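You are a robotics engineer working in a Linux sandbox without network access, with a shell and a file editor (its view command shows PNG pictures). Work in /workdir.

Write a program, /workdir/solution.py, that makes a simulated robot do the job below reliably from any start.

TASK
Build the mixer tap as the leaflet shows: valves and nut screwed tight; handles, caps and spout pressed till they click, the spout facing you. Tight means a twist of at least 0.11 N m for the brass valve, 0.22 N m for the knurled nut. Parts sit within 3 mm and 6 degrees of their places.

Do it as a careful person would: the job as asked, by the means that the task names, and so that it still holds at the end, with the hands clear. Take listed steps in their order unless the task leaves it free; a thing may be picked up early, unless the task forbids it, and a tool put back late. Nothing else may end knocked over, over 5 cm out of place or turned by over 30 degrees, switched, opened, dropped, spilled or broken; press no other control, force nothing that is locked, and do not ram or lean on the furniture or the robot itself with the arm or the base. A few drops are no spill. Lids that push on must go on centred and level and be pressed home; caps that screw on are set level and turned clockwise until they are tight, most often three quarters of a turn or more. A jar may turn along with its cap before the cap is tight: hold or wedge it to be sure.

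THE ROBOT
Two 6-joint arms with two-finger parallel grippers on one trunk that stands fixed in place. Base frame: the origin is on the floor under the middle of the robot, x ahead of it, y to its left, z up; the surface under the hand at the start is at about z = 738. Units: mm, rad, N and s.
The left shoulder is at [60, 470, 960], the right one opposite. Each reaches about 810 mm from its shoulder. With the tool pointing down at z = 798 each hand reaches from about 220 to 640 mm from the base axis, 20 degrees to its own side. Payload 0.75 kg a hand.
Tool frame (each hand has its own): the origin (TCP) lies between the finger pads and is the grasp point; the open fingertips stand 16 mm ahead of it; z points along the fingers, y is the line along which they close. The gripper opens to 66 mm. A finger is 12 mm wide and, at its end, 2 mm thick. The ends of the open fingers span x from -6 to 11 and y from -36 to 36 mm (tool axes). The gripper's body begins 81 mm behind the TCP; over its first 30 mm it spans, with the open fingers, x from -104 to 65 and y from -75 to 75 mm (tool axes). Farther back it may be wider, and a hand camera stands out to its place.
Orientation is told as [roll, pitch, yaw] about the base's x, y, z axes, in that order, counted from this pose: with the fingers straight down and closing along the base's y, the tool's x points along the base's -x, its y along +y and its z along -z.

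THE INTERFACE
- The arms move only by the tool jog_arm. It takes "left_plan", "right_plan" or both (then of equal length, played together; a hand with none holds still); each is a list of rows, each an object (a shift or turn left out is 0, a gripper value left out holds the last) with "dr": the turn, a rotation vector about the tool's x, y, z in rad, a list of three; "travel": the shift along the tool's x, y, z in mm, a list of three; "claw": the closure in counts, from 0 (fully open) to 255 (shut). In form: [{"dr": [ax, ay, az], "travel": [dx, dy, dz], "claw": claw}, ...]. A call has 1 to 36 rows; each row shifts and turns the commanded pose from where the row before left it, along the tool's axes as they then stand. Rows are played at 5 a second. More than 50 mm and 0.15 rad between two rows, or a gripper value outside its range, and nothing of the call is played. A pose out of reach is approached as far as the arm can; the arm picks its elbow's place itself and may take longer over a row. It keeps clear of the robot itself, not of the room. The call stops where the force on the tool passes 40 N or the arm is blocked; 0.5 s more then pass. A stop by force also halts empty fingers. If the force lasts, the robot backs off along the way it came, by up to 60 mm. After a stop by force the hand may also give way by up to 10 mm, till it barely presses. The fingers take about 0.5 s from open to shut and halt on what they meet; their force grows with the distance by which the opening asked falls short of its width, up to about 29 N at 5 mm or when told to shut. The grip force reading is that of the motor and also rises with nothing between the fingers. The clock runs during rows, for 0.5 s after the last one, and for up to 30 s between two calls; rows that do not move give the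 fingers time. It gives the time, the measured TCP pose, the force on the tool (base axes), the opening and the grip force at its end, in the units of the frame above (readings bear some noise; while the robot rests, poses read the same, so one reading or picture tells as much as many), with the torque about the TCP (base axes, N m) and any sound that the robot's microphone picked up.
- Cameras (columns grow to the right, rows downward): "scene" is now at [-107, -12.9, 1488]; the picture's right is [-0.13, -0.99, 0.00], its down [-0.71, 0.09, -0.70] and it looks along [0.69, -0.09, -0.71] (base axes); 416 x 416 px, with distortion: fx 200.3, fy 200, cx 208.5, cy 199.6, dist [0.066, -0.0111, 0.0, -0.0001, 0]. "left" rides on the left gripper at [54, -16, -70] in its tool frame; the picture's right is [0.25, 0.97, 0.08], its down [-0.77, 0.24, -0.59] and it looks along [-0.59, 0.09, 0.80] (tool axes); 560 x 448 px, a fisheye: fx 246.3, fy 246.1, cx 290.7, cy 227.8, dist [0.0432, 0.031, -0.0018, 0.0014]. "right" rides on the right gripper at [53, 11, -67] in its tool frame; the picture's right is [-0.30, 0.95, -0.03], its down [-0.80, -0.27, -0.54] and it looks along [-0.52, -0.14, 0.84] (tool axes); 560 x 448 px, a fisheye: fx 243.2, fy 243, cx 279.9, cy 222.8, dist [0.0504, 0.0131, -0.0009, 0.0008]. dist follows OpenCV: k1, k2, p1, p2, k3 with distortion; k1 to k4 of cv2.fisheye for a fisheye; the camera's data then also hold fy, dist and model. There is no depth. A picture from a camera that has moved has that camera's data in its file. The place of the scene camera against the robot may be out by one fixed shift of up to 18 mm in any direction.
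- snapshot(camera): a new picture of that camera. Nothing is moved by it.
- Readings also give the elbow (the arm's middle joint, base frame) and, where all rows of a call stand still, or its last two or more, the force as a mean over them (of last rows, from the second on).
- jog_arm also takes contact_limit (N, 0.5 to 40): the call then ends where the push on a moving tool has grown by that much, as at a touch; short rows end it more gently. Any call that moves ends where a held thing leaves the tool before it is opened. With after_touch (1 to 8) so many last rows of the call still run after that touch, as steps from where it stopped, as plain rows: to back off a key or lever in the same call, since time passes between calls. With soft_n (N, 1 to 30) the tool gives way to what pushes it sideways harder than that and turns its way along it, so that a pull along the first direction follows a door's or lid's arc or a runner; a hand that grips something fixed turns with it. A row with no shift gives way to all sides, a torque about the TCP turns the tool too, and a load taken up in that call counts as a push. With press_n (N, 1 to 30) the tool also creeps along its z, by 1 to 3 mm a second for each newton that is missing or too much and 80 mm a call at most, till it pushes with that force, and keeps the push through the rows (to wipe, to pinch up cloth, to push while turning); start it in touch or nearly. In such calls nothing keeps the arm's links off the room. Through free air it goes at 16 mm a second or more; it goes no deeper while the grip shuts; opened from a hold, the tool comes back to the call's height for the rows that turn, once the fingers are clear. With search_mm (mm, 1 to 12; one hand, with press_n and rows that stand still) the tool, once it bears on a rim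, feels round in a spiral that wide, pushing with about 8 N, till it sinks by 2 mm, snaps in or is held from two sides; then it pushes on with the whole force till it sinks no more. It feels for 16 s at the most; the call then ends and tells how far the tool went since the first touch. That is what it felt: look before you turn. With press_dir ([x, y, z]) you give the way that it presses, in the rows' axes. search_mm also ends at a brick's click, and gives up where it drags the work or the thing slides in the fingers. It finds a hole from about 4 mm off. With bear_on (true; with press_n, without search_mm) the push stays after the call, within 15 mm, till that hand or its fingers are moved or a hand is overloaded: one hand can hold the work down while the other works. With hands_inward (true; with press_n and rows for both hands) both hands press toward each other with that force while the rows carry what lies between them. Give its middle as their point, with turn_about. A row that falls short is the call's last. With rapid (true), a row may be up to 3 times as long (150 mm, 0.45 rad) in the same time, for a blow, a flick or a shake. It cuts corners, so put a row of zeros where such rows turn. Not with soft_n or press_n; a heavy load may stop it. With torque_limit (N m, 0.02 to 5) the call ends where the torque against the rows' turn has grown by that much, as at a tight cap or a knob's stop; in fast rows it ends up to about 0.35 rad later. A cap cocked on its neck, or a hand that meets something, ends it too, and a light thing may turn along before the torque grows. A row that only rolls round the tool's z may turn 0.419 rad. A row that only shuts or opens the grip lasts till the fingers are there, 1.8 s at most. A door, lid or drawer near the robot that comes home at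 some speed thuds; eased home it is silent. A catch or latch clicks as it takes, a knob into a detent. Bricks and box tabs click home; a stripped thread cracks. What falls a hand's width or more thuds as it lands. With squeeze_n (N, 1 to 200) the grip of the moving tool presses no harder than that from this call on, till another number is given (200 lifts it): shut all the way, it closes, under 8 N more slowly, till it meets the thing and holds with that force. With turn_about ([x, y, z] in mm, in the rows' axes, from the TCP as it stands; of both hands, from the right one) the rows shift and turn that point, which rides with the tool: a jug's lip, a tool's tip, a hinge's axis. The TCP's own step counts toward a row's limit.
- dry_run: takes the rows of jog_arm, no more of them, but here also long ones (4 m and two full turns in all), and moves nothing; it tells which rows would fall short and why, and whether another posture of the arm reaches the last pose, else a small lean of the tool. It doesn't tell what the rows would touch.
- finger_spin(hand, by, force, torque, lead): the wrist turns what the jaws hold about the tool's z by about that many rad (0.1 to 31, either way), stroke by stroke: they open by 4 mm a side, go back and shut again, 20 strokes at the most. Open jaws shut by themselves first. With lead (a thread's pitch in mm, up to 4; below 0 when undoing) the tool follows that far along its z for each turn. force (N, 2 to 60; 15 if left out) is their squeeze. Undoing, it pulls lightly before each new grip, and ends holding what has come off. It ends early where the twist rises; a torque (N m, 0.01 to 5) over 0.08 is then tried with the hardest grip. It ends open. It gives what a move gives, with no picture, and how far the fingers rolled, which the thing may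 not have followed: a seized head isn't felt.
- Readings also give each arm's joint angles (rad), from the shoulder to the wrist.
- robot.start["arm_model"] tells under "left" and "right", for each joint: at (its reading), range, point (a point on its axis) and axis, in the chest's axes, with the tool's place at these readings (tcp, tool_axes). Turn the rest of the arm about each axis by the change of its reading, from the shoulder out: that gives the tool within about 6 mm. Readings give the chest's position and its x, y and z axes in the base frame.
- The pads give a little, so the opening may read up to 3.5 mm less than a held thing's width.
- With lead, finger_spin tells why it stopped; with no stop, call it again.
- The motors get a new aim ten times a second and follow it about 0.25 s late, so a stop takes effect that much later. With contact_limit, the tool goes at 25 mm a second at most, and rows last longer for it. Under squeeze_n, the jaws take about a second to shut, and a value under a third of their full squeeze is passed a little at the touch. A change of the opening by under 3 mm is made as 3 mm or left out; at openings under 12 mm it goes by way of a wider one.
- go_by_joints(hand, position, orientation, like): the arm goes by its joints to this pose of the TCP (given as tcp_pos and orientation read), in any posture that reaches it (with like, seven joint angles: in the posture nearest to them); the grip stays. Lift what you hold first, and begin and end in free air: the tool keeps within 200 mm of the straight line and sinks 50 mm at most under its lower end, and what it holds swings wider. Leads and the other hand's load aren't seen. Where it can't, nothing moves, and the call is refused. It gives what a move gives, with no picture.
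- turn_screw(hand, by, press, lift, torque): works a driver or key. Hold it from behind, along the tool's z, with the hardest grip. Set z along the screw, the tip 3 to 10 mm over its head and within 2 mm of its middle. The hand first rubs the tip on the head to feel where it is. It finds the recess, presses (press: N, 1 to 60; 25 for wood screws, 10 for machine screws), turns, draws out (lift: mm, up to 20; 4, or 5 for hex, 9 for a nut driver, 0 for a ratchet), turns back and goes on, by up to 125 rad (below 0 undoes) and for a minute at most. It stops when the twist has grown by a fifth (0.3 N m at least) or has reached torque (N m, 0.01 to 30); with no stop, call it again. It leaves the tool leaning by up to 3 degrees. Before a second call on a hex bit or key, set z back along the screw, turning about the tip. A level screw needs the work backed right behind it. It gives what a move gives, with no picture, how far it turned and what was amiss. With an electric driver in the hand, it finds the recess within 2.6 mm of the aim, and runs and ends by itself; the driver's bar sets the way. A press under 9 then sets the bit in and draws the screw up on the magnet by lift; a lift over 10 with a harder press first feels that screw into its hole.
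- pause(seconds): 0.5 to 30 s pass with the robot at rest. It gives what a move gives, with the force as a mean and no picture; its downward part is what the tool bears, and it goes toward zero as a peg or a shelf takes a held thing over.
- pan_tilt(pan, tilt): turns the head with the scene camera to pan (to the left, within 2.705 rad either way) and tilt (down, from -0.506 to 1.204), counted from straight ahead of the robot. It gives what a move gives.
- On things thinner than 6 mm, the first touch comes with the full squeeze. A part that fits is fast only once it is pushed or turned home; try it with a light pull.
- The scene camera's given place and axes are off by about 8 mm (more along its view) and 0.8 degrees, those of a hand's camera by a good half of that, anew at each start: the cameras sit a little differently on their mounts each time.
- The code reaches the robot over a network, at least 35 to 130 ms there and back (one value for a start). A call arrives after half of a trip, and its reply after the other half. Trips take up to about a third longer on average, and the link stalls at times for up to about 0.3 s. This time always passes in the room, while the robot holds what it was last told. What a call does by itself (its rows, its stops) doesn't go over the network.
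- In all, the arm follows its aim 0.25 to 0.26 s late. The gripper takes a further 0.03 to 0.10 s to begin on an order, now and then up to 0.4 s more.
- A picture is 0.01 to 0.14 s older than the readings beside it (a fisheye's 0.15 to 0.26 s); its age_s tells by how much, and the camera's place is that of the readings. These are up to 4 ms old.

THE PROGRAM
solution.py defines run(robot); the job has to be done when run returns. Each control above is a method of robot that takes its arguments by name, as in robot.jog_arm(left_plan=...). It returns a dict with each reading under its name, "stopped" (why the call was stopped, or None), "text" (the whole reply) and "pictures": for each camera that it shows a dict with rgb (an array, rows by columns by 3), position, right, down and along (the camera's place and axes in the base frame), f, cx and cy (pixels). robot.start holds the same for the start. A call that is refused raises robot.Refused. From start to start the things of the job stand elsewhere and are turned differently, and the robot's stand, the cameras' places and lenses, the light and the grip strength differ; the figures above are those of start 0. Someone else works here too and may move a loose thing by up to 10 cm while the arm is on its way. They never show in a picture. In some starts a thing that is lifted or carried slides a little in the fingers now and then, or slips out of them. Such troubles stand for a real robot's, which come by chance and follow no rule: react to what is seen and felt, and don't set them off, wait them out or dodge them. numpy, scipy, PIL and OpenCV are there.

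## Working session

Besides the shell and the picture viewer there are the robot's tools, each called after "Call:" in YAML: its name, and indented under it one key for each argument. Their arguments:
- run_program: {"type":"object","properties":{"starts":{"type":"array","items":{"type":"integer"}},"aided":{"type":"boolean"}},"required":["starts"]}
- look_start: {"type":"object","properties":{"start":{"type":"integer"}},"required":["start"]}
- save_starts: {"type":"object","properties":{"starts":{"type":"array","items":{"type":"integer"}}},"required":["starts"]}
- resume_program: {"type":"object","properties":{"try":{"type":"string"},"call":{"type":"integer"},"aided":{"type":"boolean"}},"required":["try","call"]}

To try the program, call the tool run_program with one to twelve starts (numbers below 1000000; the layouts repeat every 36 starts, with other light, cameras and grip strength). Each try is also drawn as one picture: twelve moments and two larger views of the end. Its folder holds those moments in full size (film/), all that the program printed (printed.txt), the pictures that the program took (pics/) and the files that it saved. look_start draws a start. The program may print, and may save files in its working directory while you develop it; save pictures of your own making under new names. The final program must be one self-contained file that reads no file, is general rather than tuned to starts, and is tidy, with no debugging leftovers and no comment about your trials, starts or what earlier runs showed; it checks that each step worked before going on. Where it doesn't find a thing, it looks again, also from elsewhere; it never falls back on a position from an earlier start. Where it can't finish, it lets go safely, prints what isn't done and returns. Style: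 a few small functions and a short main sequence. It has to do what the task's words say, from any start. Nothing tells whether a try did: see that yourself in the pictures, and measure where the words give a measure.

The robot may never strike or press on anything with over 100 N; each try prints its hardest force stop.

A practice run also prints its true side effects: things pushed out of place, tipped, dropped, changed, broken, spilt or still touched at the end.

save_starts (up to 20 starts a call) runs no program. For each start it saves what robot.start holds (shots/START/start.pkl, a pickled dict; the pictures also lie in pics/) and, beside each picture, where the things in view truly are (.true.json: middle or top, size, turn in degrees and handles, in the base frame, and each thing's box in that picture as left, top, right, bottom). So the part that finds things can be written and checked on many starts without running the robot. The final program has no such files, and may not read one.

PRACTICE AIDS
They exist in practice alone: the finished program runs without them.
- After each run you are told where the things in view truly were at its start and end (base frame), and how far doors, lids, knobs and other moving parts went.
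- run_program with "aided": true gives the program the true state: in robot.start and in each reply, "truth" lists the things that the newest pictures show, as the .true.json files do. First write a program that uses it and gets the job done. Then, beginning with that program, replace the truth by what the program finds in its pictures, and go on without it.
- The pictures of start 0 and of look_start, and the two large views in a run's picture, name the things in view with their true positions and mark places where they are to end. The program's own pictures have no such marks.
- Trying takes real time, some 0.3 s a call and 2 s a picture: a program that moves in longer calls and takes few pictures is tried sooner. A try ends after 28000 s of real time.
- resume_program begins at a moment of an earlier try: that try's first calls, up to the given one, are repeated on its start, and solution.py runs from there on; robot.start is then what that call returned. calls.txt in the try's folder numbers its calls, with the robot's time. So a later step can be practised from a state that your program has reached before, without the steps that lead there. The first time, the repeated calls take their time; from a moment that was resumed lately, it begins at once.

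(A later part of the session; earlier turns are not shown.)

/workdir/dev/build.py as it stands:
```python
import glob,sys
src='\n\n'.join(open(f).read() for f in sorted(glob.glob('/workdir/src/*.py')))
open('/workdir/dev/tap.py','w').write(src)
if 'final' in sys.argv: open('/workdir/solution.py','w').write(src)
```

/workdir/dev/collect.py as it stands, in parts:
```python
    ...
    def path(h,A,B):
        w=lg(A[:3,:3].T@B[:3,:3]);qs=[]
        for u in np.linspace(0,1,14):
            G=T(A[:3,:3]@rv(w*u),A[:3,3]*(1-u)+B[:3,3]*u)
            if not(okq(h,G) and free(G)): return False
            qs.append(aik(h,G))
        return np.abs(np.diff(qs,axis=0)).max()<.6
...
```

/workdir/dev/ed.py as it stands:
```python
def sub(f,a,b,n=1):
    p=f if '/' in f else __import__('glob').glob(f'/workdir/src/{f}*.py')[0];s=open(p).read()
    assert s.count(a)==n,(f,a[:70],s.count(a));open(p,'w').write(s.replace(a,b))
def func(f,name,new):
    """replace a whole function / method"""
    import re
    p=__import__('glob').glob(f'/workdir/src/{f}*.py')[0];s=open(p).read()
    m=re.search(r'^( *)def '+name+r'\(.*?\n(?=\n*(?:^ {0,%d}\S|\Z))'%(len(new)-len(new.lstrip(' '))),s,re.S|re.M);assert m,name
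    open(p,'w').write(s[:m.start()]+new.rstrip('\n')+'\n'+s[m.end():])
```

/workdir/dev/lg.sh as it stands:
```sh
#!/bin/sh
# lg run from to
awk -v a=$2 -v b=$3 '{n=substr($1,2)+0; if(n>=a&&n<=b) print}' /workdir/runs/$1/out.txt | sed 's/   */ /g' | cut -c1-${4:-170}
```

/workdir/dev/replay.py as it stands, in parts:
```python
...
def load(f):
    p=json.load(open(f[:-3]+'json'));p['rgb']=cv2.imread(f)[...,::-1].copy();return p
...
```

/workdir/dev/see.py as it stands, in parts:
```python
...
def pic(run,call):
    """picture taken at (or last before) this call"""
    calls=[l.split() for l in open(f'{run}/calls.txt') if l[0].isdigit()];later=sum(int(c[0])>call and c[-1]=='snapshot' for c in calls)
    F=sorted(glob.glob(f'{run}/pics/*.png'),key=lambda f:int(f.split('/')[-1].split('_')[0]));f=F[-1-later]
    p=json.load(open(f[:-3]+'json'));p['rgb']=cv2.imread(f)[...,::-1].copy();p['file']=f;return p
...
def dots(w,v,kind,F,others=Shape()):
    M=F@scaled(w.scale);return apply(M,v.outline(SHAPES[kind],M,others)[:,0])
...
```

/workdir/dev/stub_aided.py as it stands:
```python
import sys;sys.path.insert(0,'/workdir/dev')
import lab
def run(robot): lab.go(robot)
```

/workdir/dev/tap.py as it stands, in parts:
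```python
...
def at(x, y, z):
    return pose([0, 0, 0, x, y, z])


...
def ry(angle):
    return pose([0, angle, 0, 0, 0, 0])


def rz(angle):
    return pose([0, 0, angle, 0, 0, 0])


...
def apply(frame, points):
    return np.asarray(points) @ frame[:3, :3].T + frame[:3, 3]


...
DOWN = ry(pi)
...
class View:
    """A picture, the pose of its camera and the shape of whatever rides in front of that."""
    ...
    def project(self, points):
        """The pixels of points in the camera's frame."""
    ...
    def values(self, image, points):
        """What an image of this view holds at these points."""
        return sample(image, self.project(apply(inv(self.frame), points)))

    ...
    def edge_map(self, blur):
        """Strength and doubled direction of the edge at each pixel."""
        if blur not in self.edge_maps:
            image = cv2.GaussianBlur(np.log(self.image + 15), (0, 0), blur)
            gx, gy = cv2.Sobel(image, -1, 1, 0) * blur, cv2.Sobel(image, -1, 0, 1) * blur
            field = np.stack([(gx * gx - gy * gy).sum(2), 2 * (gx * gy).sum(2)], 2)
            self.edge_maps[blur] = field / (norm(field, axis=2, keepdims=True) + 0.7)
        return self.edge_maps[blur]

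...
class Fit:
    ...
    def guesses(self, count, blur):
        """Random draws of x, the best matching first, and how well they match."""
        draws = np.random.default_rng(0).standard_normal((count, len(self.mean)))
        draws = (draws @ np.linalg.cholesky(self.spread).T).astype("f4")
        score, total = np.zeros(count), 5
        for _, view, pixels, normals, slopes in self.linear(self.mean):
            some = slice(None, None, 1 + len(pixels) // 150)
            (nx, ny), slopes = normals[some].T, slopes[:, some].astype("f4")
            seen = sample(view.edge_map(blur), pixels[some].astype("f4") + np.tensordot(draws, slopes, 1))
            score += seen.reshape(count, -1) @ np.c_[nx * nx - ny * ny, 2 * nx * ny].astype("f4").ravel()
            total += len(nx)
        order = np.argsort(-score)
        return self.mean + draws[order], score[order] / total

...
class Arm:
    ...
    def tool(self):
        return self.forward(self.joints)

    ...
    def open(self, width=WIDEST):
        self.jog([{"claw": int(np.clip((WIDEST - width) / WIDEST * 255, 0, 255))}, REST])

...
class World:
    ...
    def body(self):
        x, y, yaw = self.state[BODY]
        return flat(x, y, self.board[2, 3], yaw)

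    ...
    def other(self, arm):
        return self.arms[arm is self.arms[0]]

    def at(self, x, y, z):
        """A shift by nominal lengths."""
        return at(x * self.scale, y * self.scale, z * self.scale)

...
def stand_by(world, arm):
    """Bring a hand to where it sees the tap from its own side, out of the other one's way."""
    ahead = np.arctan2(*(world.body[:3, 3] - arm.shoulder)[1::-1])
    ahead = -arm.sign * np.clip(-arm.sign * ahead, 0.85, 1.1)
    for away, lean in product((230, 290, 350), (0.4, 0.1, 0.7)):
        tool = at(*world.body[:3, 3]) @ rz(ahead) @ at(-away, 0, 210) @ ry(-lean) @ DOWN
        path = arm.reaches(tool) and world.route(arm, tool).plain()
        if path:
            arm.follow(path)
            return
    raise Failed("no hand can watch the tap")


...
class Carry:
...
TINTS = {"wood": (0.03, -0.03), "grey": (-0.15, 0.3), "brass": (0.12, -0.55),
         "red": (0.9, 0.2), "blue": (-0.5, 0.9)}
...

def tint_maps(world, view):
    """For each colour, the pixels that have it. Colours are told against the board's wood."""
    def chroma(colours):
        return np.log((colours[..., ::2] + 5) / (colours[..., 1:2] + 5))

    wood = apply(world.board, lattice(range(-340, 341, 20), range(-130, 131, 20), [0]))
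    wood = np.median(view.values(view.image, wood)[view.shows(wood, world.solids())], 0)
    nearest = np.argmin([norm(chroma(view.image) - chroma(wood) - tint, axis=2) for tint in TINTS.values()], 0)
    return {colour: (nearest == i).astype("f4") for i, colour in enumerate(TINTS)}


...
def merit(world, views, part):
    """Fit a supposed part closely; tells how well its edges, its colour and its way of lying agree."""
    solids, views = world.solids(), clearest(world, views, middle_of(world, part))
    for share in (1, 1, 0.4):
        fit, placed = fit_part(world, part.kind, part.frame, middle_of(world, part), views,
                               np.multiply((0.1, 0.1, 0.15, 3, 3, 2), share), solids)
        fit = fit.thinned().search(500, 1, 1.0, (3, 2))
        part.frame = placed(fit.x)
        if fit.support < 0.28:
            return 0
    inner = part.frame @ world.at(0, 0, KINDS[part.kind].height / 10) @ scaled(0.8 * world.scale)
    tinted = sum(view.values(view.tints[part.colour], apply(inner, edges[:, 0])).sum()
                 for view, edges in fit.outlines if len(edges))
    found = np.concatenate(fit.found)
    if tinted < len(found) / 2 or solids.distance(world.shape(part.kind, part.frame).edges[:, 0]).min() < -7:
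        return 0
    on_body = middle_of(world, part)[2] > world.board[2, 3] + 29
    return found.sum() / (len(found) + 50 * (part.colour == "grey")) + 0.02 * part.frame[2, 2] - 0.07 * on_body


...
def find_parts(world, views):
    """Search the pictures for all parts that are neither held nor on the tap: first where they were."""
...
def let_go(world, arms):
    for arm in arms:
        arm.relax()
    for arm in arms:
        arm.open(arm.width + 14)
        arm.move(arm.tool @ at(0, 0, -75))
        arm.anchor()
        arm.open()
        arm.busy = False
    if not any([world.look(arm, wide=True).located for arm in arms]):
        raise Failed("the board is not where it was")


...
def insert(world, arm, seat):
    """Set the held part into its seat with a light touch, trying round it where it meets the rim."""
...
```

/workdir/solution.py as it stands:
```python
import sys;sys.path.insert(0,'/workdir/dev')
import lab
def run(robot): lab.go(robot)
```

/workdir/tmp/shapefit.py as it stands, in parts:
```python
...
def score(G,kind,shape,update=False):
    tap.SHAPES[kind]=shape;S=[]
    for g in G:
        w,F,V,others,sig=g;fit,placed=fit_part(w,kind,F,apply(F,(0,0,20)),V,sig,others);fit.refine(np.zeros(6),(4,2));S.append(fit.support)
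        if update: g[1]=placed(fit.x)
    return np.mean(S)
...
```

Call:
run_program:
  starts: [145,147,148,149,151,154,155,156,157,159,162,163]
  aided: true

```text
start 145: the simulator could not run this start; take another

start 147: the program ran to its end; ended at 1900 s after 799 calls; force stops 1, the hardest at 44 N; side effects: none; picture: runs/044_start147/film.png
truly, at the start (base frame, mm): tap body middle [445.0, -196.0, 798.0], turned 170.0 degrees; trim ring middle [335.0, 106.0, 770.0], turned -97.0 degrees; valve cover middle [512.0, 20.0, 772.0], turned 34.0 degrees; trim ring middle [288.0, -256.0, 770.0], turned -97.0 degrees; valve cover middle [428.0, 7.0, 772.0], turned 64.0 degrees; nylon bush middle [359.0, 279.0, 772.0], turned 72.0 degrees; brass valve middle [292.0, 19.0, 769.0], turned 84.0 degrees; cross handle middle [497.0, 218.0, 770.0], turned -51.0 degrees; red cap middle [345.0, 182.0, 773.0], turned -97.0 degrees; brass valve middle [503.0, -66.0, 769.0], turned 16.0 degrees; cross handle middle [447.0, -436.0, 770.0], turned -139.0 degrees; blue cap middle [278.0, -333.0, 773.0], turned -97.0 degrees; knurled nut middle [413.0, 205.0, 770.0], turned 108.0 degrees; curved spout middle [329.0, -412.0, 849.0], turned -97.0 degrees; tap parts board middle [402.0, -87.0, 767.0], turned -97.0 degrees
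truly, at the end (base frame, mm): tap body middle [390.0, -103.0, 799.0], turned -91.0 degrees; trim ring middle [391.0, -26.0, 812.0], turned -102.0 degrees; valve cover middle [391.0, -26.0, 829.0], turned 31.0 degrees; trim ring middle [389.0, -180.0, 812.0], turned -100.0 degrees; valve cover middle [389.0, -179.0, 829.0], turned 33.0 degrees; cross handle middle [391.0, -26.0, 855.0], turned -91.0 degrees; cross handle middle [389.0, -180.0, 855.0], turned 87.0 degrees; blue cap middle [389.0, -180.0, 870.0], turned -76.0 degrees; knurled nut middle [390.0, -103.0, 839.0], turned -24.0 degrees; curved spout middle [344.0, -103.0, 914.0], turned -91.0 degrees; blue tray middle [523.0, 603.0, 765.0], turned -96.0 degrees

start 148: the program ran to its end; ended at 1741 s after 781 calls; force stops 0; side effects: none; picture: runs/044_start148/film.png
truly, at the start (base frame, mm): tap body middle [463.0, -117.0, 783.0], turned -84.0 degrees; trim ring middle [342.0, 53.0, 754.0], turned -84.0 degrees; valve cover middle [509.0, 43.0, 755.0], turned -26.0 degrees; trim ring middle [378.0, -308.0, 754.0], turned -84.0 degrees; valve cover middle [588.0, -85.0, 755.0], turned 112.0 degrees; nylon bush middle [333.0, 198.0, 755.0], turned -64.0 degrees; brass valve middle [339.0, -13.0, 753.0], turned 20.0 degrees; cross handle middle [456.0, 293.0, 743.0], turned 2.0 degrees; red cap middle [335.0, 129.0, 756.0], turned -84.0 degrees; brass valve middle [333.0, -93.0, 753.0], turned 57.0 degrees; cross handle middle [584.0, -147.0, 754.0], turned -118.0 degrees; blue cap middle [385.0, -384.0, 756.0], turned -84.0 degrees; knurled nut middle [363.0, 242.0, 754.0], turned 170.0 degrees; curved spout middle [453.0, -449.0, 832.0], turned -84.0 degrees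; tap parts board middle [450.0, -119.0, 751.0], turned -84.0 degrees; tap leaflet middle [782.0, -109.0, 863.0], turned -90.0 degrees
truly, at the end (base frame, mm): tap body middle [460.0, -124.0, 783.0], turned -85.0 degrees; trim ring middle [454.0, -48.0, 795.0], turned -90.0 degrees; valve cover middle [465.0, -200.0, 813.0], turned 155.0 degrees; trim ring middle [466.0, -200.0, 795.0], turned -71.0 degrees; valve cover middle [454.0, -47.0, 813.0], turned 123.0 degrees; cross handle middle [466.0, -200.0, 838.0], turned 5.0 degrees; red cap middle [453.0, -48.0, 853.0], turned -100.0 degrees; cross handle middle [453.0, -48.0, 838.0], turned -85.0 degrees; blue cap middle [466.0, -200.0, 853.0], turned -128.0 degrees; knurled nut middle [460.0, -124.0, 822.0], turned 8.0 degrees; curved spout middle [415.0, -127.0, 897.0], turned -85.0 degrees; blue tray middle [460.0, 650.0, 752.0], turned -76.0 degrees

start 149: the simulator could not run this start; take another

start 151: the program did not end by itself; ended at 109 s after 70 calls; force stops 0; side effects: none; picture: runs/044_start151/film.png
truly, at the start (base frame, mm): tap body middle [463.0, -40.0, 792.0], turned -92.0 degrees; trim ring middle [372.0, 146.0, 763.0], turned -92.0 degrees; valve cover middle [562.0, 56.0, 765.0], turned 143.0 degrees; trim ring middle [357.0, -211.0, 763.0], turned -92.0 degrees; valve cover middle [346.0, -27.0, 765.0], turned 174.0 degrees; nylon bush middle [382.0, 268.0, 765.0], turned 124.0 degrees; brass valve middle [575.0, 111.0, 762.0], turned 102.0 degrees; cross handle middle [546.0, 289.0, 763.0], turned -100.0 degrees; red cap middle [375.0, 221.0, 766.0], turned -92.0 degrees; brass valve middle [538.0, -374.0, 762.0], turned -92.0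 degrees; cross handle middle [348.0, -147.0, 763.0], turned 57.0 degrees; blue cap middle [354.0, -286.0, 766.0], turned -92.0 degrees; knurled nut middle [419.0, 375.0, 752.0], turned -107.0 degrees; curved spout middle [411.0, -359.0, 840.0], turned -92.0 degrees; tap parts board middle [454.0, -36.0, 760.0], turned -92.0 degrees; tap leaflet middle [757.0, 16.0, 873.0], turned -97.0 degrees
truly, at the end (base frame, mm): tap body middle [463.0, -40.0, 792.0], turned -92.0 degrees; trim ring middle [372.0, 146.0, 763.0], turned -92.0 degrees; valve cover middle [562.0, 56.0, 765.0], turned 143.0 degrees; trim ring middle [357.0, -211.0, 763.0], turned -92.0 degrees; valve cover middle [346.0, -27.0, 765.0], turned 174.0 degrees; nylon bush middle [382.0, 268.0, 765.0], turned 124.0 degrees; brass valve middle [575.0, 111.0, 762.0], turned 102.0 degrees; cross handle middle [546.0, 289.0, 763.0], turned -100.0 degrees; red cap middle [375.0, 221.0, 766.0], turned -92.0 degrees; brass valve middle [538.0, -374.0, 762.0], turned -92.0 degrees; cross handle middle [348.0, -147.0, 763.0], turned 57.0 degrees; blue cap middle [354.0, -286.0, 766.0], turned -92.0 degrees; knurled nut middle [419.0, 375.0, 752.0], turned -107.0 degrees; curved spout middle [411.0, -359.0, 840.0], turned -92.0 degrees

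start 154: the program ran to its end; ended at 1851 s after 810 calls; force stops 0; side effects: none; picture: runs/044_start154/film.png
truly, at the start (base frame, mm): tap body middle [441.0, -176.0, 783.0], turned -172.0 degrees; trim ring middle [345.0, 72.0, 755.0], turned -87.0 degrees; valve cover middle [355.0, -46.0, 757.0], turned 154.0 degrees; trim ring middle [366.0, -282.0, 755.0], turned -87.0 degrees; valve cover middle [512.0, -299.0, 757.0], turned 29.0 degrees; nylon bush middle [305.0, 205.0, 757.0], turned 25.0 degrees; brass valve middle [482.0, 24.0, 754.0], turned 177.0 degrees; cross handle middle [390.0, 212.0, 755.0], turned -70.0 degrees; red cap middle [340.0, 147.0, 758.0], turned -87.0 degrees; brass valve middle [564.0, -61.0, 754.0], turned -150.0 degrees; cross handle middle [584.0, -382.0, 755.0], turned 154.0 degrees; blue cap middle [371.0, -357.0, 758.0], turned -87.0 degrees; knurled nut middle [506.0, 248.0, 755.0], turned 72.0 degrees; curved spout middle [435.0, -424.0, 831.0], turned -86.0 degrees; tap parts board middle [444.0, -100.0, 752.0], turned -87.0 degrees
truly, at the end (base frame, mm): tap body middle [369.0, -137.0, 783.0], turned -95.0 degrees; trim ring middle [376.0, -62.0, 795.0], turned -97.0 degrees; valve cover middle [364.0, -211.0, 813.0], turned 142.0 degrees; trim ring middle [364.0, -211.0, 795.0], turned -130.0 degrees; valve cover middle [376.0, -61.0, 813.0], turned 55.0 degrees; cross handle middle [375.0, -62.0, 838.0], turned -93.0 degrees; red cap middle [375.0, -62.0, 853.0], turned -166.0 degrees; cross handle middle [364.0, -211.0, 838.0], turned 174.0 degrees; blue cap middle [364.0, -211.0, 853.0], turned -163.0 degrees; knurled nut middle [369.0, -137.0, 822.0], turned -27.0 degrees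; curved spout middle [325.0, -134.0, 895.0], turned -93.0 degrees; blue tray middle [441.0, 641.0, 752.0], turned -94.0 degrees

start 155: the simulator could not run this start; take another

start 156: the simulator could not run this start; take another

start 157: the simulator could not run this start; take another

start 159: the simulator could not run this start; take another

start 162: the simulator could not run this start; take another

start 163: the program ran to its end; ended at 1958 s after 846 calls; force stops 0; side effects: none; picture: runs/044_start163/film.png
truly, at the start (base frame, mm): tap body middle [448.0, -83.0, 797.0], turned -109.0 degrees; trim ring middle [390.0, 126.0, 767.0], turned -95.0 degrees; valve cover middle [572.0, 76.0, 768.0], turned 17.0 degrees; trim ring middle [355.0, -250.0, 767.0], turned -95.0 degrees; valve cover middle [416.0, 299.0, 768.0], turned 0.0 degrees; nylon bush middle [501.0, 333.0, 757.0], turned 26.0 degrees; brass valve middle [363.0, -7.0, 765.0], turned -159.0 degrees; cross handle middle [621.0, 278.0, 767.0], turned -6.0 degrees; red cap middle [398.0, 205.0, 769.0], turned -95.0 degrees; brass valve middle [312.0, -186.0, 765.0], turned -14.0 degrees; cross handle middle [504.0, -331.0, 767.0], turned 36.0 degrees; blue cap middle [347.0, -329.0, 769.0], turned 157.0 degrees; knurled nut middle [552.0, -168.0, 767.0], turned -23.0 degrees; curved spout middle [403.0, -410.0, 848.0], turned -95.0 degrees; tap parts board middle [467.0, -71.0, 763.0], turned -95.0 degrees
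truly, at the end (base frame, mm): tap body middle [453.0, -90.0, 797.0], turned -90.0 degrees; trim ring middle [453.0, -10.0, 810.0], turned -113.0 degrees; valve cover middle [455.0, -10.0, 828.0], turned 16.0 degrees; trim ring middle [453.0, -169.0, 810.0], turned -85.0 degrees; valve cover middle [454.0, -169.0, 828.0], turned 161.0 degrees; cross handle middle [453.0, -169.0, 855.0], turned 179.0 degrees; red cap middle [454.0, -10.0, 870.0], turned -113.0 degrees; cross handle middle [454.0, -10.0, 855.0], turned 88.0 degrees; knurled nut middle [453.0, -90.0, 838.0], turned -102.0 degrees; curved spout middle [407.0, -93.0, 916.0], turned -85.0 degrees
```

```bash
cd /workdir; n=$(ls runs | tail -1 | cut -c1-3); python dev/sum.py runs/${n}_*
```

```text
##### 044_start145 grip 
##### 044_start147 grip 33.0
   [70] found 13 spo59 bus59 rin71 han53 rin69 han55 nut60 cov55 cov59 val61t90 val58t90 cap94 cap95 cpu 26
 |[70]body turn101 relay R. turn101 relay R. turn100 slid |[166]ring L. lv1 |[191]ring R. lv2 |[217]valve L30/60. lv8 lv-0 tw0.27 |[305]valve R40/50.. lv7 lv1 tw0.41 |[399]cover L. lv-1 |[427]cover R. lv0 |[455]bush L20/20. lv13
   [502]    >> jog_arm stopped in row 2 (right hand):  at 44 N 
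 pushF7 lv-0 |[507]nut L20/20. lv5 lv0 tw0.57 |[608]handle L. pushT15 y0t0 |[644]handle R30/30. pushT22 y-2t0 |[675]cap L. pushT19 |[703]cap R20/20. pushT12 |[727]spout R13/10. pushT22 y0t0 slid
   [799] END t 1899.5 cpu 131.17
##### 044_start148 grip 28.9
   [70] found 13 spo55 bus67 han51 cov57 rin67 han53 nut59 cov50 rin64 val59t90 val57t90 cap89 cap93 cpu 22
 |[70]body relay L. slid |[119]ring R. lv1 |[145]ring R.. lv2 |[179]valve R30/60. lv7 lv0 tw0.37 |[267]valve R30/60... lv7 lv1 tw0.29 |[367]cover R20/20... lv-0 |[413]cover R20/20. lv-4 |[441]bush R30/30. lv14 pushF36 lv0 |[487]nut L40/40. lv6 lv-1 tw0.52 |[569]handle R. pushT14 y0t0 |[601]handle R20/20. pushF6 y1t0 lv1 y0t0 pushT21 |[645]cap R20/20... pushT25 |[689]cap R20/20. pushT18 |[714]spout R13/10. pushT19 y0t0 slid
   [781] END t 1740.5 cpu 123.37
##### 044_start149 grip 
##### 044_start151 grip 
##### 044_start154 grip 33.6
   [70] found 13 spo53 bus66 rin64 han50 rin67 cov52 han46 cov52 nut60 val49t90 val55t90 cap83 cap91 cpu 26
 |[70]body slid turn82 relay R. turn82 turn17?? slid |[193]ring L. lv2 |[220]ring R. lv1 |[247]valve L50/40. lv8 lv0 tw0.38 |[326]valve L40/50. lv5 lv1 tw0.35 |[403]cover R. lv0 |[429]cover R. lv-2 |[457]bush L20/20. lv14 pushF37 lv-1 |[506]nut L20/20. lv4 lv0 tw0.48 |[585]handle L. pushT13 y2t0 |[622]handle R. pushT12 y-1t0 |[652]cap L. pushT37 |[691]cap R20/20. pushT20 |[718]spout R. pushF20 y4t0 lv-1 y1t1 pushT22 y2t0 slid
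   [810] END t 1851.0 cpu 149.92
##### 044_start155 grip 
##### 044_start156 grip 
##### 044_start157 grip 
##### 044_start159 grip 
##### 044_start162 grip 
##### 044_start163 grip 32.5
   [70] found 13 spo60 rin67 han57 han50 bus57 cov56 rin65 nut50 cov51 val52t90 val64t90 cap89 cap95 cpu 23
 |[70]body relay L. slid turn19 relay R. turn19 |[168]ring R. lv2 |[196]ring R. lv1 |[223]valve R40/50.. lv8 lv0 tw0.47 |[325]valve relay R. R50/40. lv7 lv0 tw0.5 |[434]cover R20/20. lv0 |[462]cover R40/40. lv-0 |[495]bush R. lv16 pushF37 lv-1 |[537]nut R. lv5 lv-0 tw0.58 |[640]handle R. pushT26 y-1t0 |[672]handle relay L. R40/40. pushT14 y0t1 |[723]cap R20/20. pushT12 |[750]cap R20/20. pushT18 |[773]spout R. pushT16 y5t0 slid
   [846] END t 1958.2 cpu 152.73
```

```bash
cd /workdir; for s in 145 149 151 155 162; do echo "-- $s"; ls runs/044_start$s | tr '\n' ' '; tail -n 3 runs/044_start$s/out.txt | cut -c1-150; tail -n 5 runs/044_start$s/printed.txt; done; dmesg 2>/dev/null | tail -20; free -m; cat /sys/fs/cgroup/memory.events /sys/fs/cgroup/memory.max /sys/fs/cgroup/memory.peak 2>/dev/null; df -h /workdir /tmp; ps aux --sort=-rss | head -5 | cut -c1-150
```

```text
-- 145
out.txt pics printed.txt solution.py state_survey70.pkl [8] calibrate 0.93
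[16] calibrate 0.91
[70] survey 26 [ 474.  -124.6  744.3   -1.5    1.   390.2 -126.9    2.2]
-- 149
out.txt pics printed.txt solution.py state_survey70.pkl [8] calibrate 0.93
[16] calibrate 0.92
[70] survey 26 [473.7 -31.9 742.1  -1.6   1.  482.8 -27.1   4.8]
-- 151
calls.txt film film.png out.txt pics printed.txt solution.py state_survey70.pkl [8] calibrate 0.91
[16] calibrate 0.81
[70] survey 26 [455.8 -36.9 751.   -1.6   0.9 465.8 -36.6   4.7]
-- 155
out.txt pics printed.txt solution.py state_survey70.pkl [8] calibrate 0.92
[16] calibrate 0.93
[70] survey 26 [ 497.2  -94.9  757.7   -1.5    0.9  470.5 -148.8   -0.2]
-- 162
out.txt pics printed.txt solution.py state_survey70.pkl [8] calibrate 0.93
[16] calibrate 0.93
[70] survey 26 [ 444.6 -176.8  757.3   -1.6    1.   439.9 -195.     4.6]
               total        used        free      shared  buff/cache   available
Mem:            3984         376        3369          13         474        3608
Swap:              0           0           0
Filesystem      Size  Used Avail Use% Mounted on
/dev/vda        252G  7.3G   74G   9% /
/dev/vda        252G  7.3G   74G   9% /
USER       PID %CPU %MEM    VSZ   RSS TTY      STAT START   TIME COMMAND
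root         1  0.3  0.3  66556 14340 ?        S<Ll Jan04   3:49 /process_api --firecracker-init --addr 0.0.0.0:2024 --max-ws-buffer-size 32768 --bloc
agent    19149  0.0  0.1   7112  4236 ?        R    11:10   0:00 ps aux --sort=-rss
agent      450  0.0  0.0   6240  3684 ?        Ss   Jan04   0:00 bash /dev/fd/3
```

```bash
cd /workdir; dev/lg.sh 044_start163 773 846; dev/lg.sh 044_start154 718 790; dev/lg.sh 044_start154 652 690; dev/lg.sh 044_start148 413 441
```

```text
[773] == spout 0 t 1780.8
[773] pick right cost 2.38 leans 3 0 spout [333.5 7.1 2.1] y-5 t3.1 T[331.1 -43.4 -3. ] y-3 t3
[776] refit 0.65 spout [335.2 4.4 2. ] y-3 t2.7 T[331.1 -43.4 -3. ] y-3 t3
[778] refit 0.58 spout [335.5 6.2 2. ] y-3 t2.9 T[331.1 -43.4 -3. ] y-3 t3
[782] shut 17.8 33.0 [ 0.6 -0.1 2. ]
[783] got -0.34 [-0.2 1.1 2. 0.1 0. 0.1]
[788] hold 0.49 [ 7.4 1.6 127.8] spout [ 2.5 5.9 130.8] y-0 t2.2 T[ 0.8 -44.2 127.5] y0 t1
[791] hold 0.49 [ 7.3 1.6 128.1] spout [ -0.5 2.3 103.3] y-0 t0.1 T[ -1.2 -44.2 102.4] y0 t1
[803] lower 0.35 of 26.41 [ 1.3 0. 13.4] spout [-0.5 1.5 69.9] y-0 t0.5 T[ 0.8 -46.2 69.3] y1 t1
[805] hold 0.42 [ 7. -0.2 129.3] spout [-2.1 0.9 68.6] y-5 t1.1 T[ 0.8 -46.2 69.3] y1 t1
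[808] hold 0.41 [ 6.6 0.2 130.1] spout [-1.2 0.5 68.3] y1 t0.9 T[ 3.8 -46.1 69.3] y5 t1
[811] >> jog_arm heard: snap
[811] push True [ 4.5 5.4 16.5] spout [-0.8 -1.6 66.6] y1 t0.9 T[ 3.8 -47.1 68.3] y5 t0
[815] slide by [ 50.8 128.8] to [465.5 -69.7]
[830] shut 26.5 33.5 [-2.3 4. 3.4]
[831] shut 33.2 33.4 [ 1.3 0.6 10.9]
[844] slid [452.9 -88.2] -89.59 [467.5 -77.6] -94.4 [([453.0, -90.0], -90.0, 0), ([468.0, -78.0], -95.0, 0)]
[846] END t 1958.2 cpu 152.73
[718] == spout 0 t 1638.4
[718] pick right cost 1.45 leans 3 0 spout [288.5 135.7 1.1] y7 t3.0 T[298.7 86.4 -3.2] y11 t3
[722] refit 0.53 spout [291.2 132.9 1.1] y10 t1.9 T[298.7 86.4 -3.2] y11 t3
[724] refit 0.57 spout [291.3 135.5 1.3] y10 t2.2 T[298.7 86.4 -3.2] y11 t3
[727] shut 16.5 33.3 [ 0. -1. 8.6]
[728] got -0.49 [ 0.1 -0.9 1.1 -0. -0.2 -0.2]
[732] hold 0.42 [ 1. -0.3 123.6] spout [ -1. -4. 130.4] y-0 t0.5 T[ 0.4 -49.3 131.6] y1 t1
[735] hold 0.46 [ 3.1 0.5 123.5] spout [ 2. 2.1 103.3] y-4 t1.1 T[ 1.3 -44.9 105.9] y1 t1
[742] lower -3.09 of 24.73 [-0.3 0.1 6.5] spout [ 1.1 -0.6 66.2] y-0 t0.5 T[ 3.5 -45.9 69.5] y5 t1
[744] hold 0.42 [ 1.3 -0.6 124.6] spout [-0.6 -2.5 64.9] y-0 t2.1 T[ 3.5 -45.9 69.5] y5 t1
[749] push False [-0.6 0.3 20.1] spout [ 0.7 -5.1 58.7] y-0 t2.5 T[ 3.5 -47. 68.5] y4 t0
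[749] relax from [-0.6 0.3 20.1] 0.04 16.8
[752] hold 0.4 [ 6.5 -4.3 113.8] spout [-2.5 0.8 70.4] y2 t2.2 T[ 3.5 -47. 69.5] y4 t0
[755] hold 0.41 [ 5.1 -1.4 116. ] spout [ 0. -0.9 69.1] y1 t0.9 T[ 2.5 -47. 69.5] y3 t0
[758] hold 0.42 [ 5.4 -1.2 117.3] spout [ 0.1 -0.7 68.8] y1 t0.7 T[ 1.4 -47.1 71.7] y1 t0
[768] refit 0.53 spout [ 0.2 -0.7 67.5] y1 t0.6 T[ 0.4 -48.2 67.4] y1 t1
[768] level -0.97 False
[774] shut 16.5 33.3 [ 7.9 6.7 -0.2]
[779] >> jog_arm heard: snap
[779] push True [ 0. -5.1 22.8] spout [ 0.5 0.3 68.1] y1 t0.3 T[ 1.4 -47.1 69.5] y2 t0
[779] relax from [ 0. -5.1 22.8] 0.09 16.5
[782] slide by [ 50.2 -53.5] to [ 443.5 -101.9]
[652] == cap -80 t 1487.7
[652] pick left cost 0.7 leans 10 10 cap [-307.3 -53.2 8. ] y93 t0.0 T[-307.9 -53.6 6.4] y7 t0
[656] refit 0.78 cap [-308.3 -53.9 8. ] y94 t0.4 T[-307.9 -53.6 6.4] y7 t0
[660] refit 0.77 cap [-308.4 -53.6 8. ] y94 t0.5 T[-307.9 -53.6 6.4] y7 t0
[668] shut 18.0 33.4 [-4.9 7.7 3.8]
[669] got -1.23 [-0.4 -0.1 0.2 -0.1 -0.1 0.1]
[671] hold 0.73 [ 5.1 0.1 21.6] cap [-77.7 2.3 146.7] y15 t0.7 T[-77.3 2.4 146.6] y-74 t1
[673] hold 0.77 [ 5.1 0.1 21.6] cap [-82.3 7.1 119.5] y15 t0.8 T[-82.9 7.4 117.7] y-74 t1
[681] lower -0.7 of 2.99 [ 1.7 -1.3 15.4] cap [-79.4 -0.7 109. ] y15 t0.1 T[-79.3 0.1 109.1] y-74 t1
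[687] >> jog_arm heard: snap
[687] push True [ 5.4 -7.3 37. ] cap [-79.9 -1. 106.9] y15 t0.0 T[-80.4 0.1 109.1] y-72 t0
[687] relax from [ 5.4 -7.3 37. ] 0.07 18.3
[413] refit 0.54 cover [-79.8 0.1 59.5] y105 t1.4 T[-79.8 0.3 59.8] y209 t0
[413] level -0.03 False
[413] == cover 80 t 945.6
[413] pick right cost 3.31 leans 20 20 cover [-162.7 63.1 0. ] y75 t0.0 T[-162.8 61.8 0. ] y60 t0
[416] refit 0.63 cover [-163.5 64.9 -0.5] y75 t0.4 T[-162.8 61.8 0. ] y60 t0
[418] refit 0.66 cover [-163.9 65.3 -0.7] y75 t0.4 T[-162.8 61.8 0. ] y60 t0
[422] shut 35.1 29.5 [-7.3 -9.2 1.1]
[423] got -0.26 [-1.7 -1.8 -1.1 -0.2 0.2 -0.4]
[426] hold 0.65 [-5.7 -0.2 27.5] cover [ 78.9 -1.1 115.2] y-105 t0.6 T[ 80.8 -1.4 117.4] y240 t1
[428] hold 0.67 [-4.9 -0.2 27.3] cover [80.8 -0.5 88. ] y-105 t1.0 T[81.9 -0.5 89.1] y241 t1
[437] lower -0.81 of 20.54 [ 5.8 3.3 16. ] cover [79.5 -0. 58.7] y-105 t0.0 T[79.8 -0.3 59.8] y241 t0
[441] refit 0.66 cover [79.8 -0. 55.6] y-105 t0.7 T[79.8 -0.3 59.8] y241 t0
[441] level -3.95 False
[441] == bush 0 t 1009.8
[441] pick right cost 6.15 leans 30 30 bush [-341.8 -103.7 0. ] y85 t0.0 T[-340.7 -108.6 0. ] y22 t0
```

```bash
cd /workdir; export OMP_NUM_THREADS=1 OPENBLAS_NUM_THREADS=1; cat dev/det.py; cd dev; /usr/bin/time -v python det.py ../runs/044_start151/state_survey70.pkl 2>&1 | grep -E "Maximum res|Elapsed|151|found|Error"; cd ..; cat > tmp/yaw.py <<'E'
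import sys;sys.path.insert(0,'/workdir/dev')
from see import *
ims=[]
for run,tag,true in (('044_start163',805,1),('044_start154',744,5)):
    run='runs/'+run
    n,w=pickle.load(open(f'{run}/state_{tag}.pkl','rb'));a=[a for a in w.arms if a.held][0];o=w.other(a);vs=[]
    for arm,k in ((o,n-1),(a,n)):
        v=View(pic(run,k));v.frame=arm.tool@arm.mount;vs.append(v)
    F0=a.tool@a.hold
    for v in vs:
        im=(v.lens['rgb'][...,::-1]*1.4).clip(0,255).astype('u1').copy()
        for F,c in ((F0,(0,0,255)),):
            for p in v.project(apply(inv(v.frame),dots(w,v,'spout',F))): cv2.circle(im,tuple(np.round(p).astype(int)),0,c,-1)
        ims.append(im)
cv2.imwrite('tmp/a.png',np.vstack([np.hstack(ims[0:2]),np.hstack(ims[2:4])]))
E
python tmp/yaw.py
```

```text
from see import *
import time,sys
def show(w,p):
    M=inv(w.board)@p.frame;return f"{p.kind[:3]}{apply(inv(w.board),middle_of(w,p)).round().astype(int).tolist()}t{np.degrees(np.arccos(M[2,2].clip(-1,1))):.0f}".replace(' ','')
tilt=lambda p:np.degrees(np.arccos(p.frame[2,2].clip(-1,1)))
if __name__=='__main__':
    for f in sys.argv[1:]:
        w,V,parts,seen=load_survey(f);t=time.time()
        for v in V: v.tints=tint_maps(w,v)
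        F=find_parts(w,V);M={id(p):m for m,p in F};bad=[];mar=[]
        for p in parts:
            h=min(w.parts,key=lambda h:norm(middle_of(w,h)-middle_of(w,p)));d=norm(middle_of(w,h)-middle_of(w,p))
            if id(h) not in M and d<20: continue
            if (h.kind,h.colour)!=(p.kind,p.colour) or d>7 or abs(tilt(h)-tilt(p))>8: bad.append(f'{show(w,p)}->{show(w,h)}')
            riv=max([(m,f'{q.kind[:3]}t{tilt(q):.0f}') for m,q in F if (norm(middle_of(w,q)-middle_of(w,h))<20 and (q.kind!=h.kind or q.frame[:3,2]@h.frame[:3,2]<.8)) or (q.kind==h.kind and min(norm(middle_of(w,q)-middle_of(w,o)) for o in w.parts)>20)]+[(0,'')])
            mar.append((M.get(id(h),0)-riv[0],f'{h.kind[:3]}{M.get(id(h),0):.2f}>{riv[1]}'))
        print(f[10:-4],round(time.time()-t),'s min',' '.join(f'{m:.2f}{k[:3]}' for m,k in sorted((M[id(p)],p.kind) for p in w.parts if id(p) in M)[:2]),'| margins',' '.join(f'{m:.2f}:{s}' for m,s in sorted(mar)[:3]),'BAD' if bad else '',*bad)
```

View /workdir/tmp/a.png

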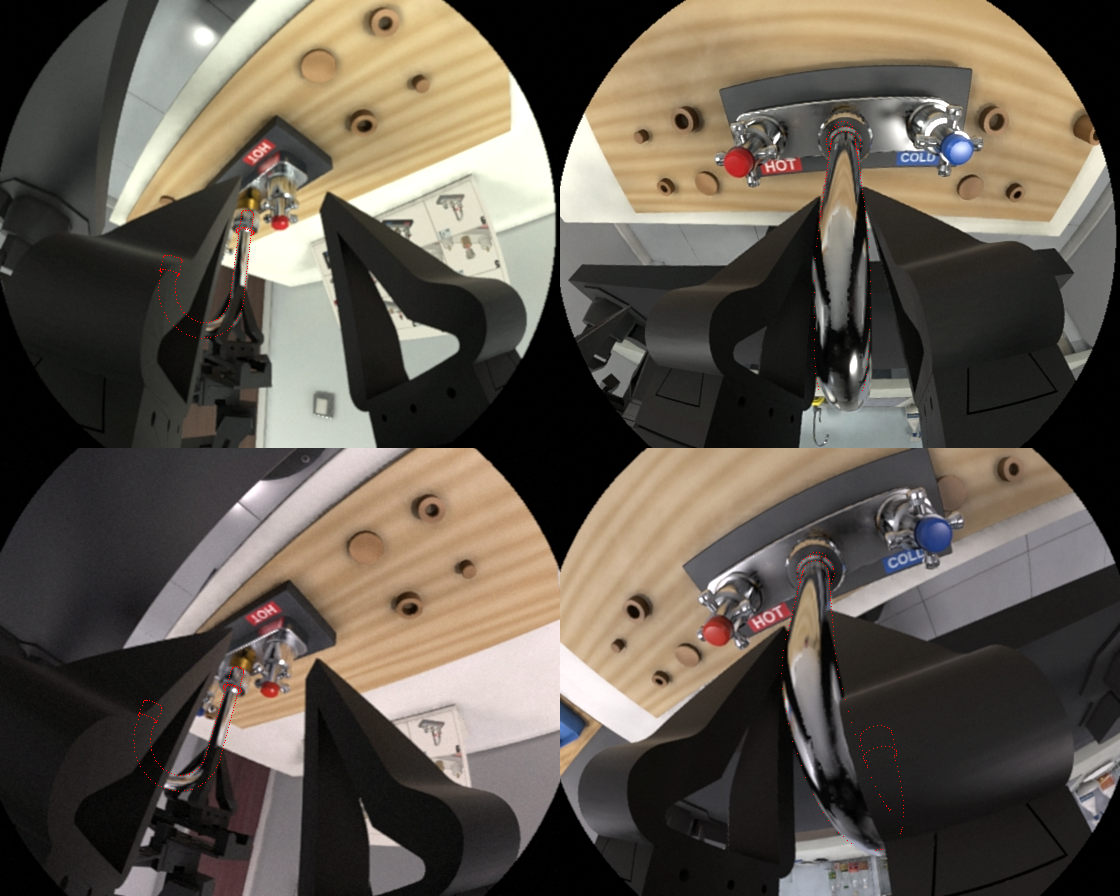

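```bash
cd /workdir; export OMP_NUM_THREADS=1 OPENBLAS_NUM_THREADS=1; python - <<'E'
import sys;sys.path.insert(0,'dev')
from ed import *
sub('f','''    for away, lean in product((230, 290, 350), (0.4, 0.1, 0.7)):
        tool = at(*world.body[:3, 3]) @ rz(ahead) @ at(-away, 0, 210) @ ry(-lean) @ DOWN
''','''    arm.open()
    for away, lean in product((210, 260, 310, 360), (0.75, 0.95, 0.55)):
        tool = at(*world.body[:3, 3]) @ rz(ahead) @ at(-away, 0, 310) @ ry(-lean) @ DOWN
''')
D='/workdir/dev/det.py'
sub(D,"F=find_parts(w,V);","F=[];tap.accept=lambda w,f,l:(F.extend(f),acc(w,f,l))[1];find_parts(w,V);")
sub(D,"import time,sys","import time,sys,tap,resource;acc=accept")
sub(D,"'s min',","'s',resource.getrusage(0).ru_maxrss//1024,'MB min',")
E
python dev/build.py; cd dev; python det.py ../runs/044_start151/state_survey70.pkl; grep -n "edge_map\|\.image\|tints" tap.py
```

```text
4_start151/state_survey70 21 s 466 MB min 0.52cov 0.53val | margins 0.08:cov0.52>covt177 0.08:han0.56>hant178 0.12:han0.57>hant178 
275:        self.image = cv2.GaussianBlur(picture["rgb"].astype("f4"), (0, 0), 0.6)
279:        self.edge_maps = {}
299:        shown = ((pixels > 4) & (pixels < np.subtract(self.image.shape[1::-1], 5))).all(1)
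313:    def edge_map(self, blur):
315:        if blur not in self.edge_maps:
316:            image = cv2.GaussianBlur(np.log(self.image + 15), (0, 0), blur)
319:            self.edge_maps[blur] = field / (norm(field, axis=2, keepdims=True) + 0.7)
320:        return self.edge_maps[blur]
327:        strip = sample(self.image, across[:, :, None] + beside, cv2.INTER_CUBIC)
384:            seen = sample(view.edge_map(blur), pixels[some].astype("f4") + np.tensordot(draws, slopes, 1))
825:            front -= np.sign(x) * view.shows(points, self.solids()) @ view.values(view.image, points) @ (1, 0, -1)
1314:    wood = np.median(view.values(view.image, wood)[view.shows(wood, world.solids())], 0)
1315:    nearest = np.argmin([norm(chroma(view.image) - chroma(wood) - tint, axis=2) for tint in TINTS.values()], 0)
1333:        field = view.edge_map(1.0)
1335:                                 for image in (norm(field, axis=2), field, view.tints[colour]))
1384:    tinted = sum(view.values(view.tints[part.colour], apply(inner, edges[:, 0])).sum()
1486:        view.tints = tint_maps(world, view)
```

```bash
cd /workdir; export OMP_NUM_THREADS=1 OPENBLAS_NUM_THREADS=1; python - <<'E'
import sys;sys.path.insert(0,'dev')
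from ed import *
sub('c','''"""Strength and doubled direction of the edge at each pixel."""''','''"""Strength (in thousandths) and doubled direction of the edge at each pixel."""''')
sub('c','self.edge_maps[blur] = field / (norm(field, axis=2, keepdims=True) + 0.7)','self.edge_maps[blur] = (1000 * field / (norm(field, axis=2, keepdims=True) + 0.7)).astype("i2")')
sub('c','return self.mean + draws[order], score[order] / total','return self.mean + draws[order], score[order] / total / 1000')
sub('g2','''def tint_maps(world, view):
    """For each colour, the pixels that have it. Colours are told against the board's wood."""''','''def tint_map(world, view):
    """For each pixel, the number of its colour. Colours are told against the board's wood."""''')
sub('g2','''    nearest = np.argmin([norm(chroma(view.image) - chroma(wood) - tint, axis=2) for tint in TINTS.values()], 0)
    return {colour: (nearest == i).astype("f4") for i, colour in enumerate(TINTS)}
''','''    misses = [norm(chroma(view.image) - chroma(wood) - tint, axis=2) for tint in TINTS.values()]
    return np.argmin(misses, 0).astype("u1")


def tinted(view, colour):
    """The pixels of a view that have this colour."""
    return (view.tints == list(TINTS).index(colour)).astype("f4")
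''')
sub('g2','field = view.edge_map(1.0)','field = view.edge_map(1.0).astype("f4") / 1000')
sub('g2','field, view.tints[colour]))','field, tinted(view, colour)))')
sub('g2','''    tinted = sum(view.values(view.tints[part.colour], apply(inner, edges[:, 0])).sum()
                 for view, edges in fit.outlines if len(edges))''','''    coloured = sum(view.values(tinted(view, part.colour), apply(inner, edges[:, 0])).sum()
                   for view, edges in fit.outlines if len(edges))''')
sub('g2','if tinted < len','if coloured < len')
sub('g2','tint_maps(world, view)','tint_map(world, view)')
sub('c','''        self.edge_maps = {}
''','''        self.edge_maps, self.tints, self.located = {}, None, False
''')
E
sed -i 's/tint_maps/tint_map/' dev/det.py dev/replay.py; python dev/build.py; cd dev; python det.py ../runs/044_start{151,145,149,155,156,157,159,162}/state_survey70.pkl
```

```text
4_start151/state_survey70 20 s 289 MB min 0.52cov 0.53val | margins 0.08:cov0.52>covt177 0.08:han0.56>hant178 0.12:han0.57>hant178 
4_start145/state_survey70 26 s 359 MB min 0.53han 0.54han | margins 0.08:han0.54>hant178 0.09:han0.53>hant179 0.10:cov0.56>covt178 
4_start149/state_survey70 31 s 363 MB min 0.50han 0.55spo | margins 0.06:cov0.58>covt178 0.08:han0.61>hant178 0.08:han0.50>hant179 
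4_start155/state_survey70 30 s 363 MB min 0.52cov 0.54han | margins 0.07:han0.54>hant178 0.09:cov0.52>covt178 0.10:han0.55>hant177 
4_start156/state_survey70 25 s 366 MB min 0.52han 0.54han | margins 0.07:han0.52>hant179 0.09:han0.54>hant173 0.10:cov0.56>covt177 
4_start157/state_survey70 23 s 366 MB min 0.46spo 0.49val | margins 0.03:han0.52>hant178 0.09:cov0.49>covt177 0.10:cov0.51>covt177 
4_start159/state_survey70 25 s 366 MB min 0.46han 0.53cov | margins 0.07:han0.46>hant174 0.09:cov0.53>covt177 0.10:han0.56>hant180 
4_start162/state_survey70 23 s 366 MB min 0.45cov 0.54han | margins 0.07:han0.57>hant179 0.09:han0.54>hant178 0.10:cov0.58>covt177 BAD cov[-231,40,13]t0->cap[-261,-92,15]t0
```

```bash
cd /workdir; cp dev/stub_aided.py solution.py
```

```text
(no output)
```

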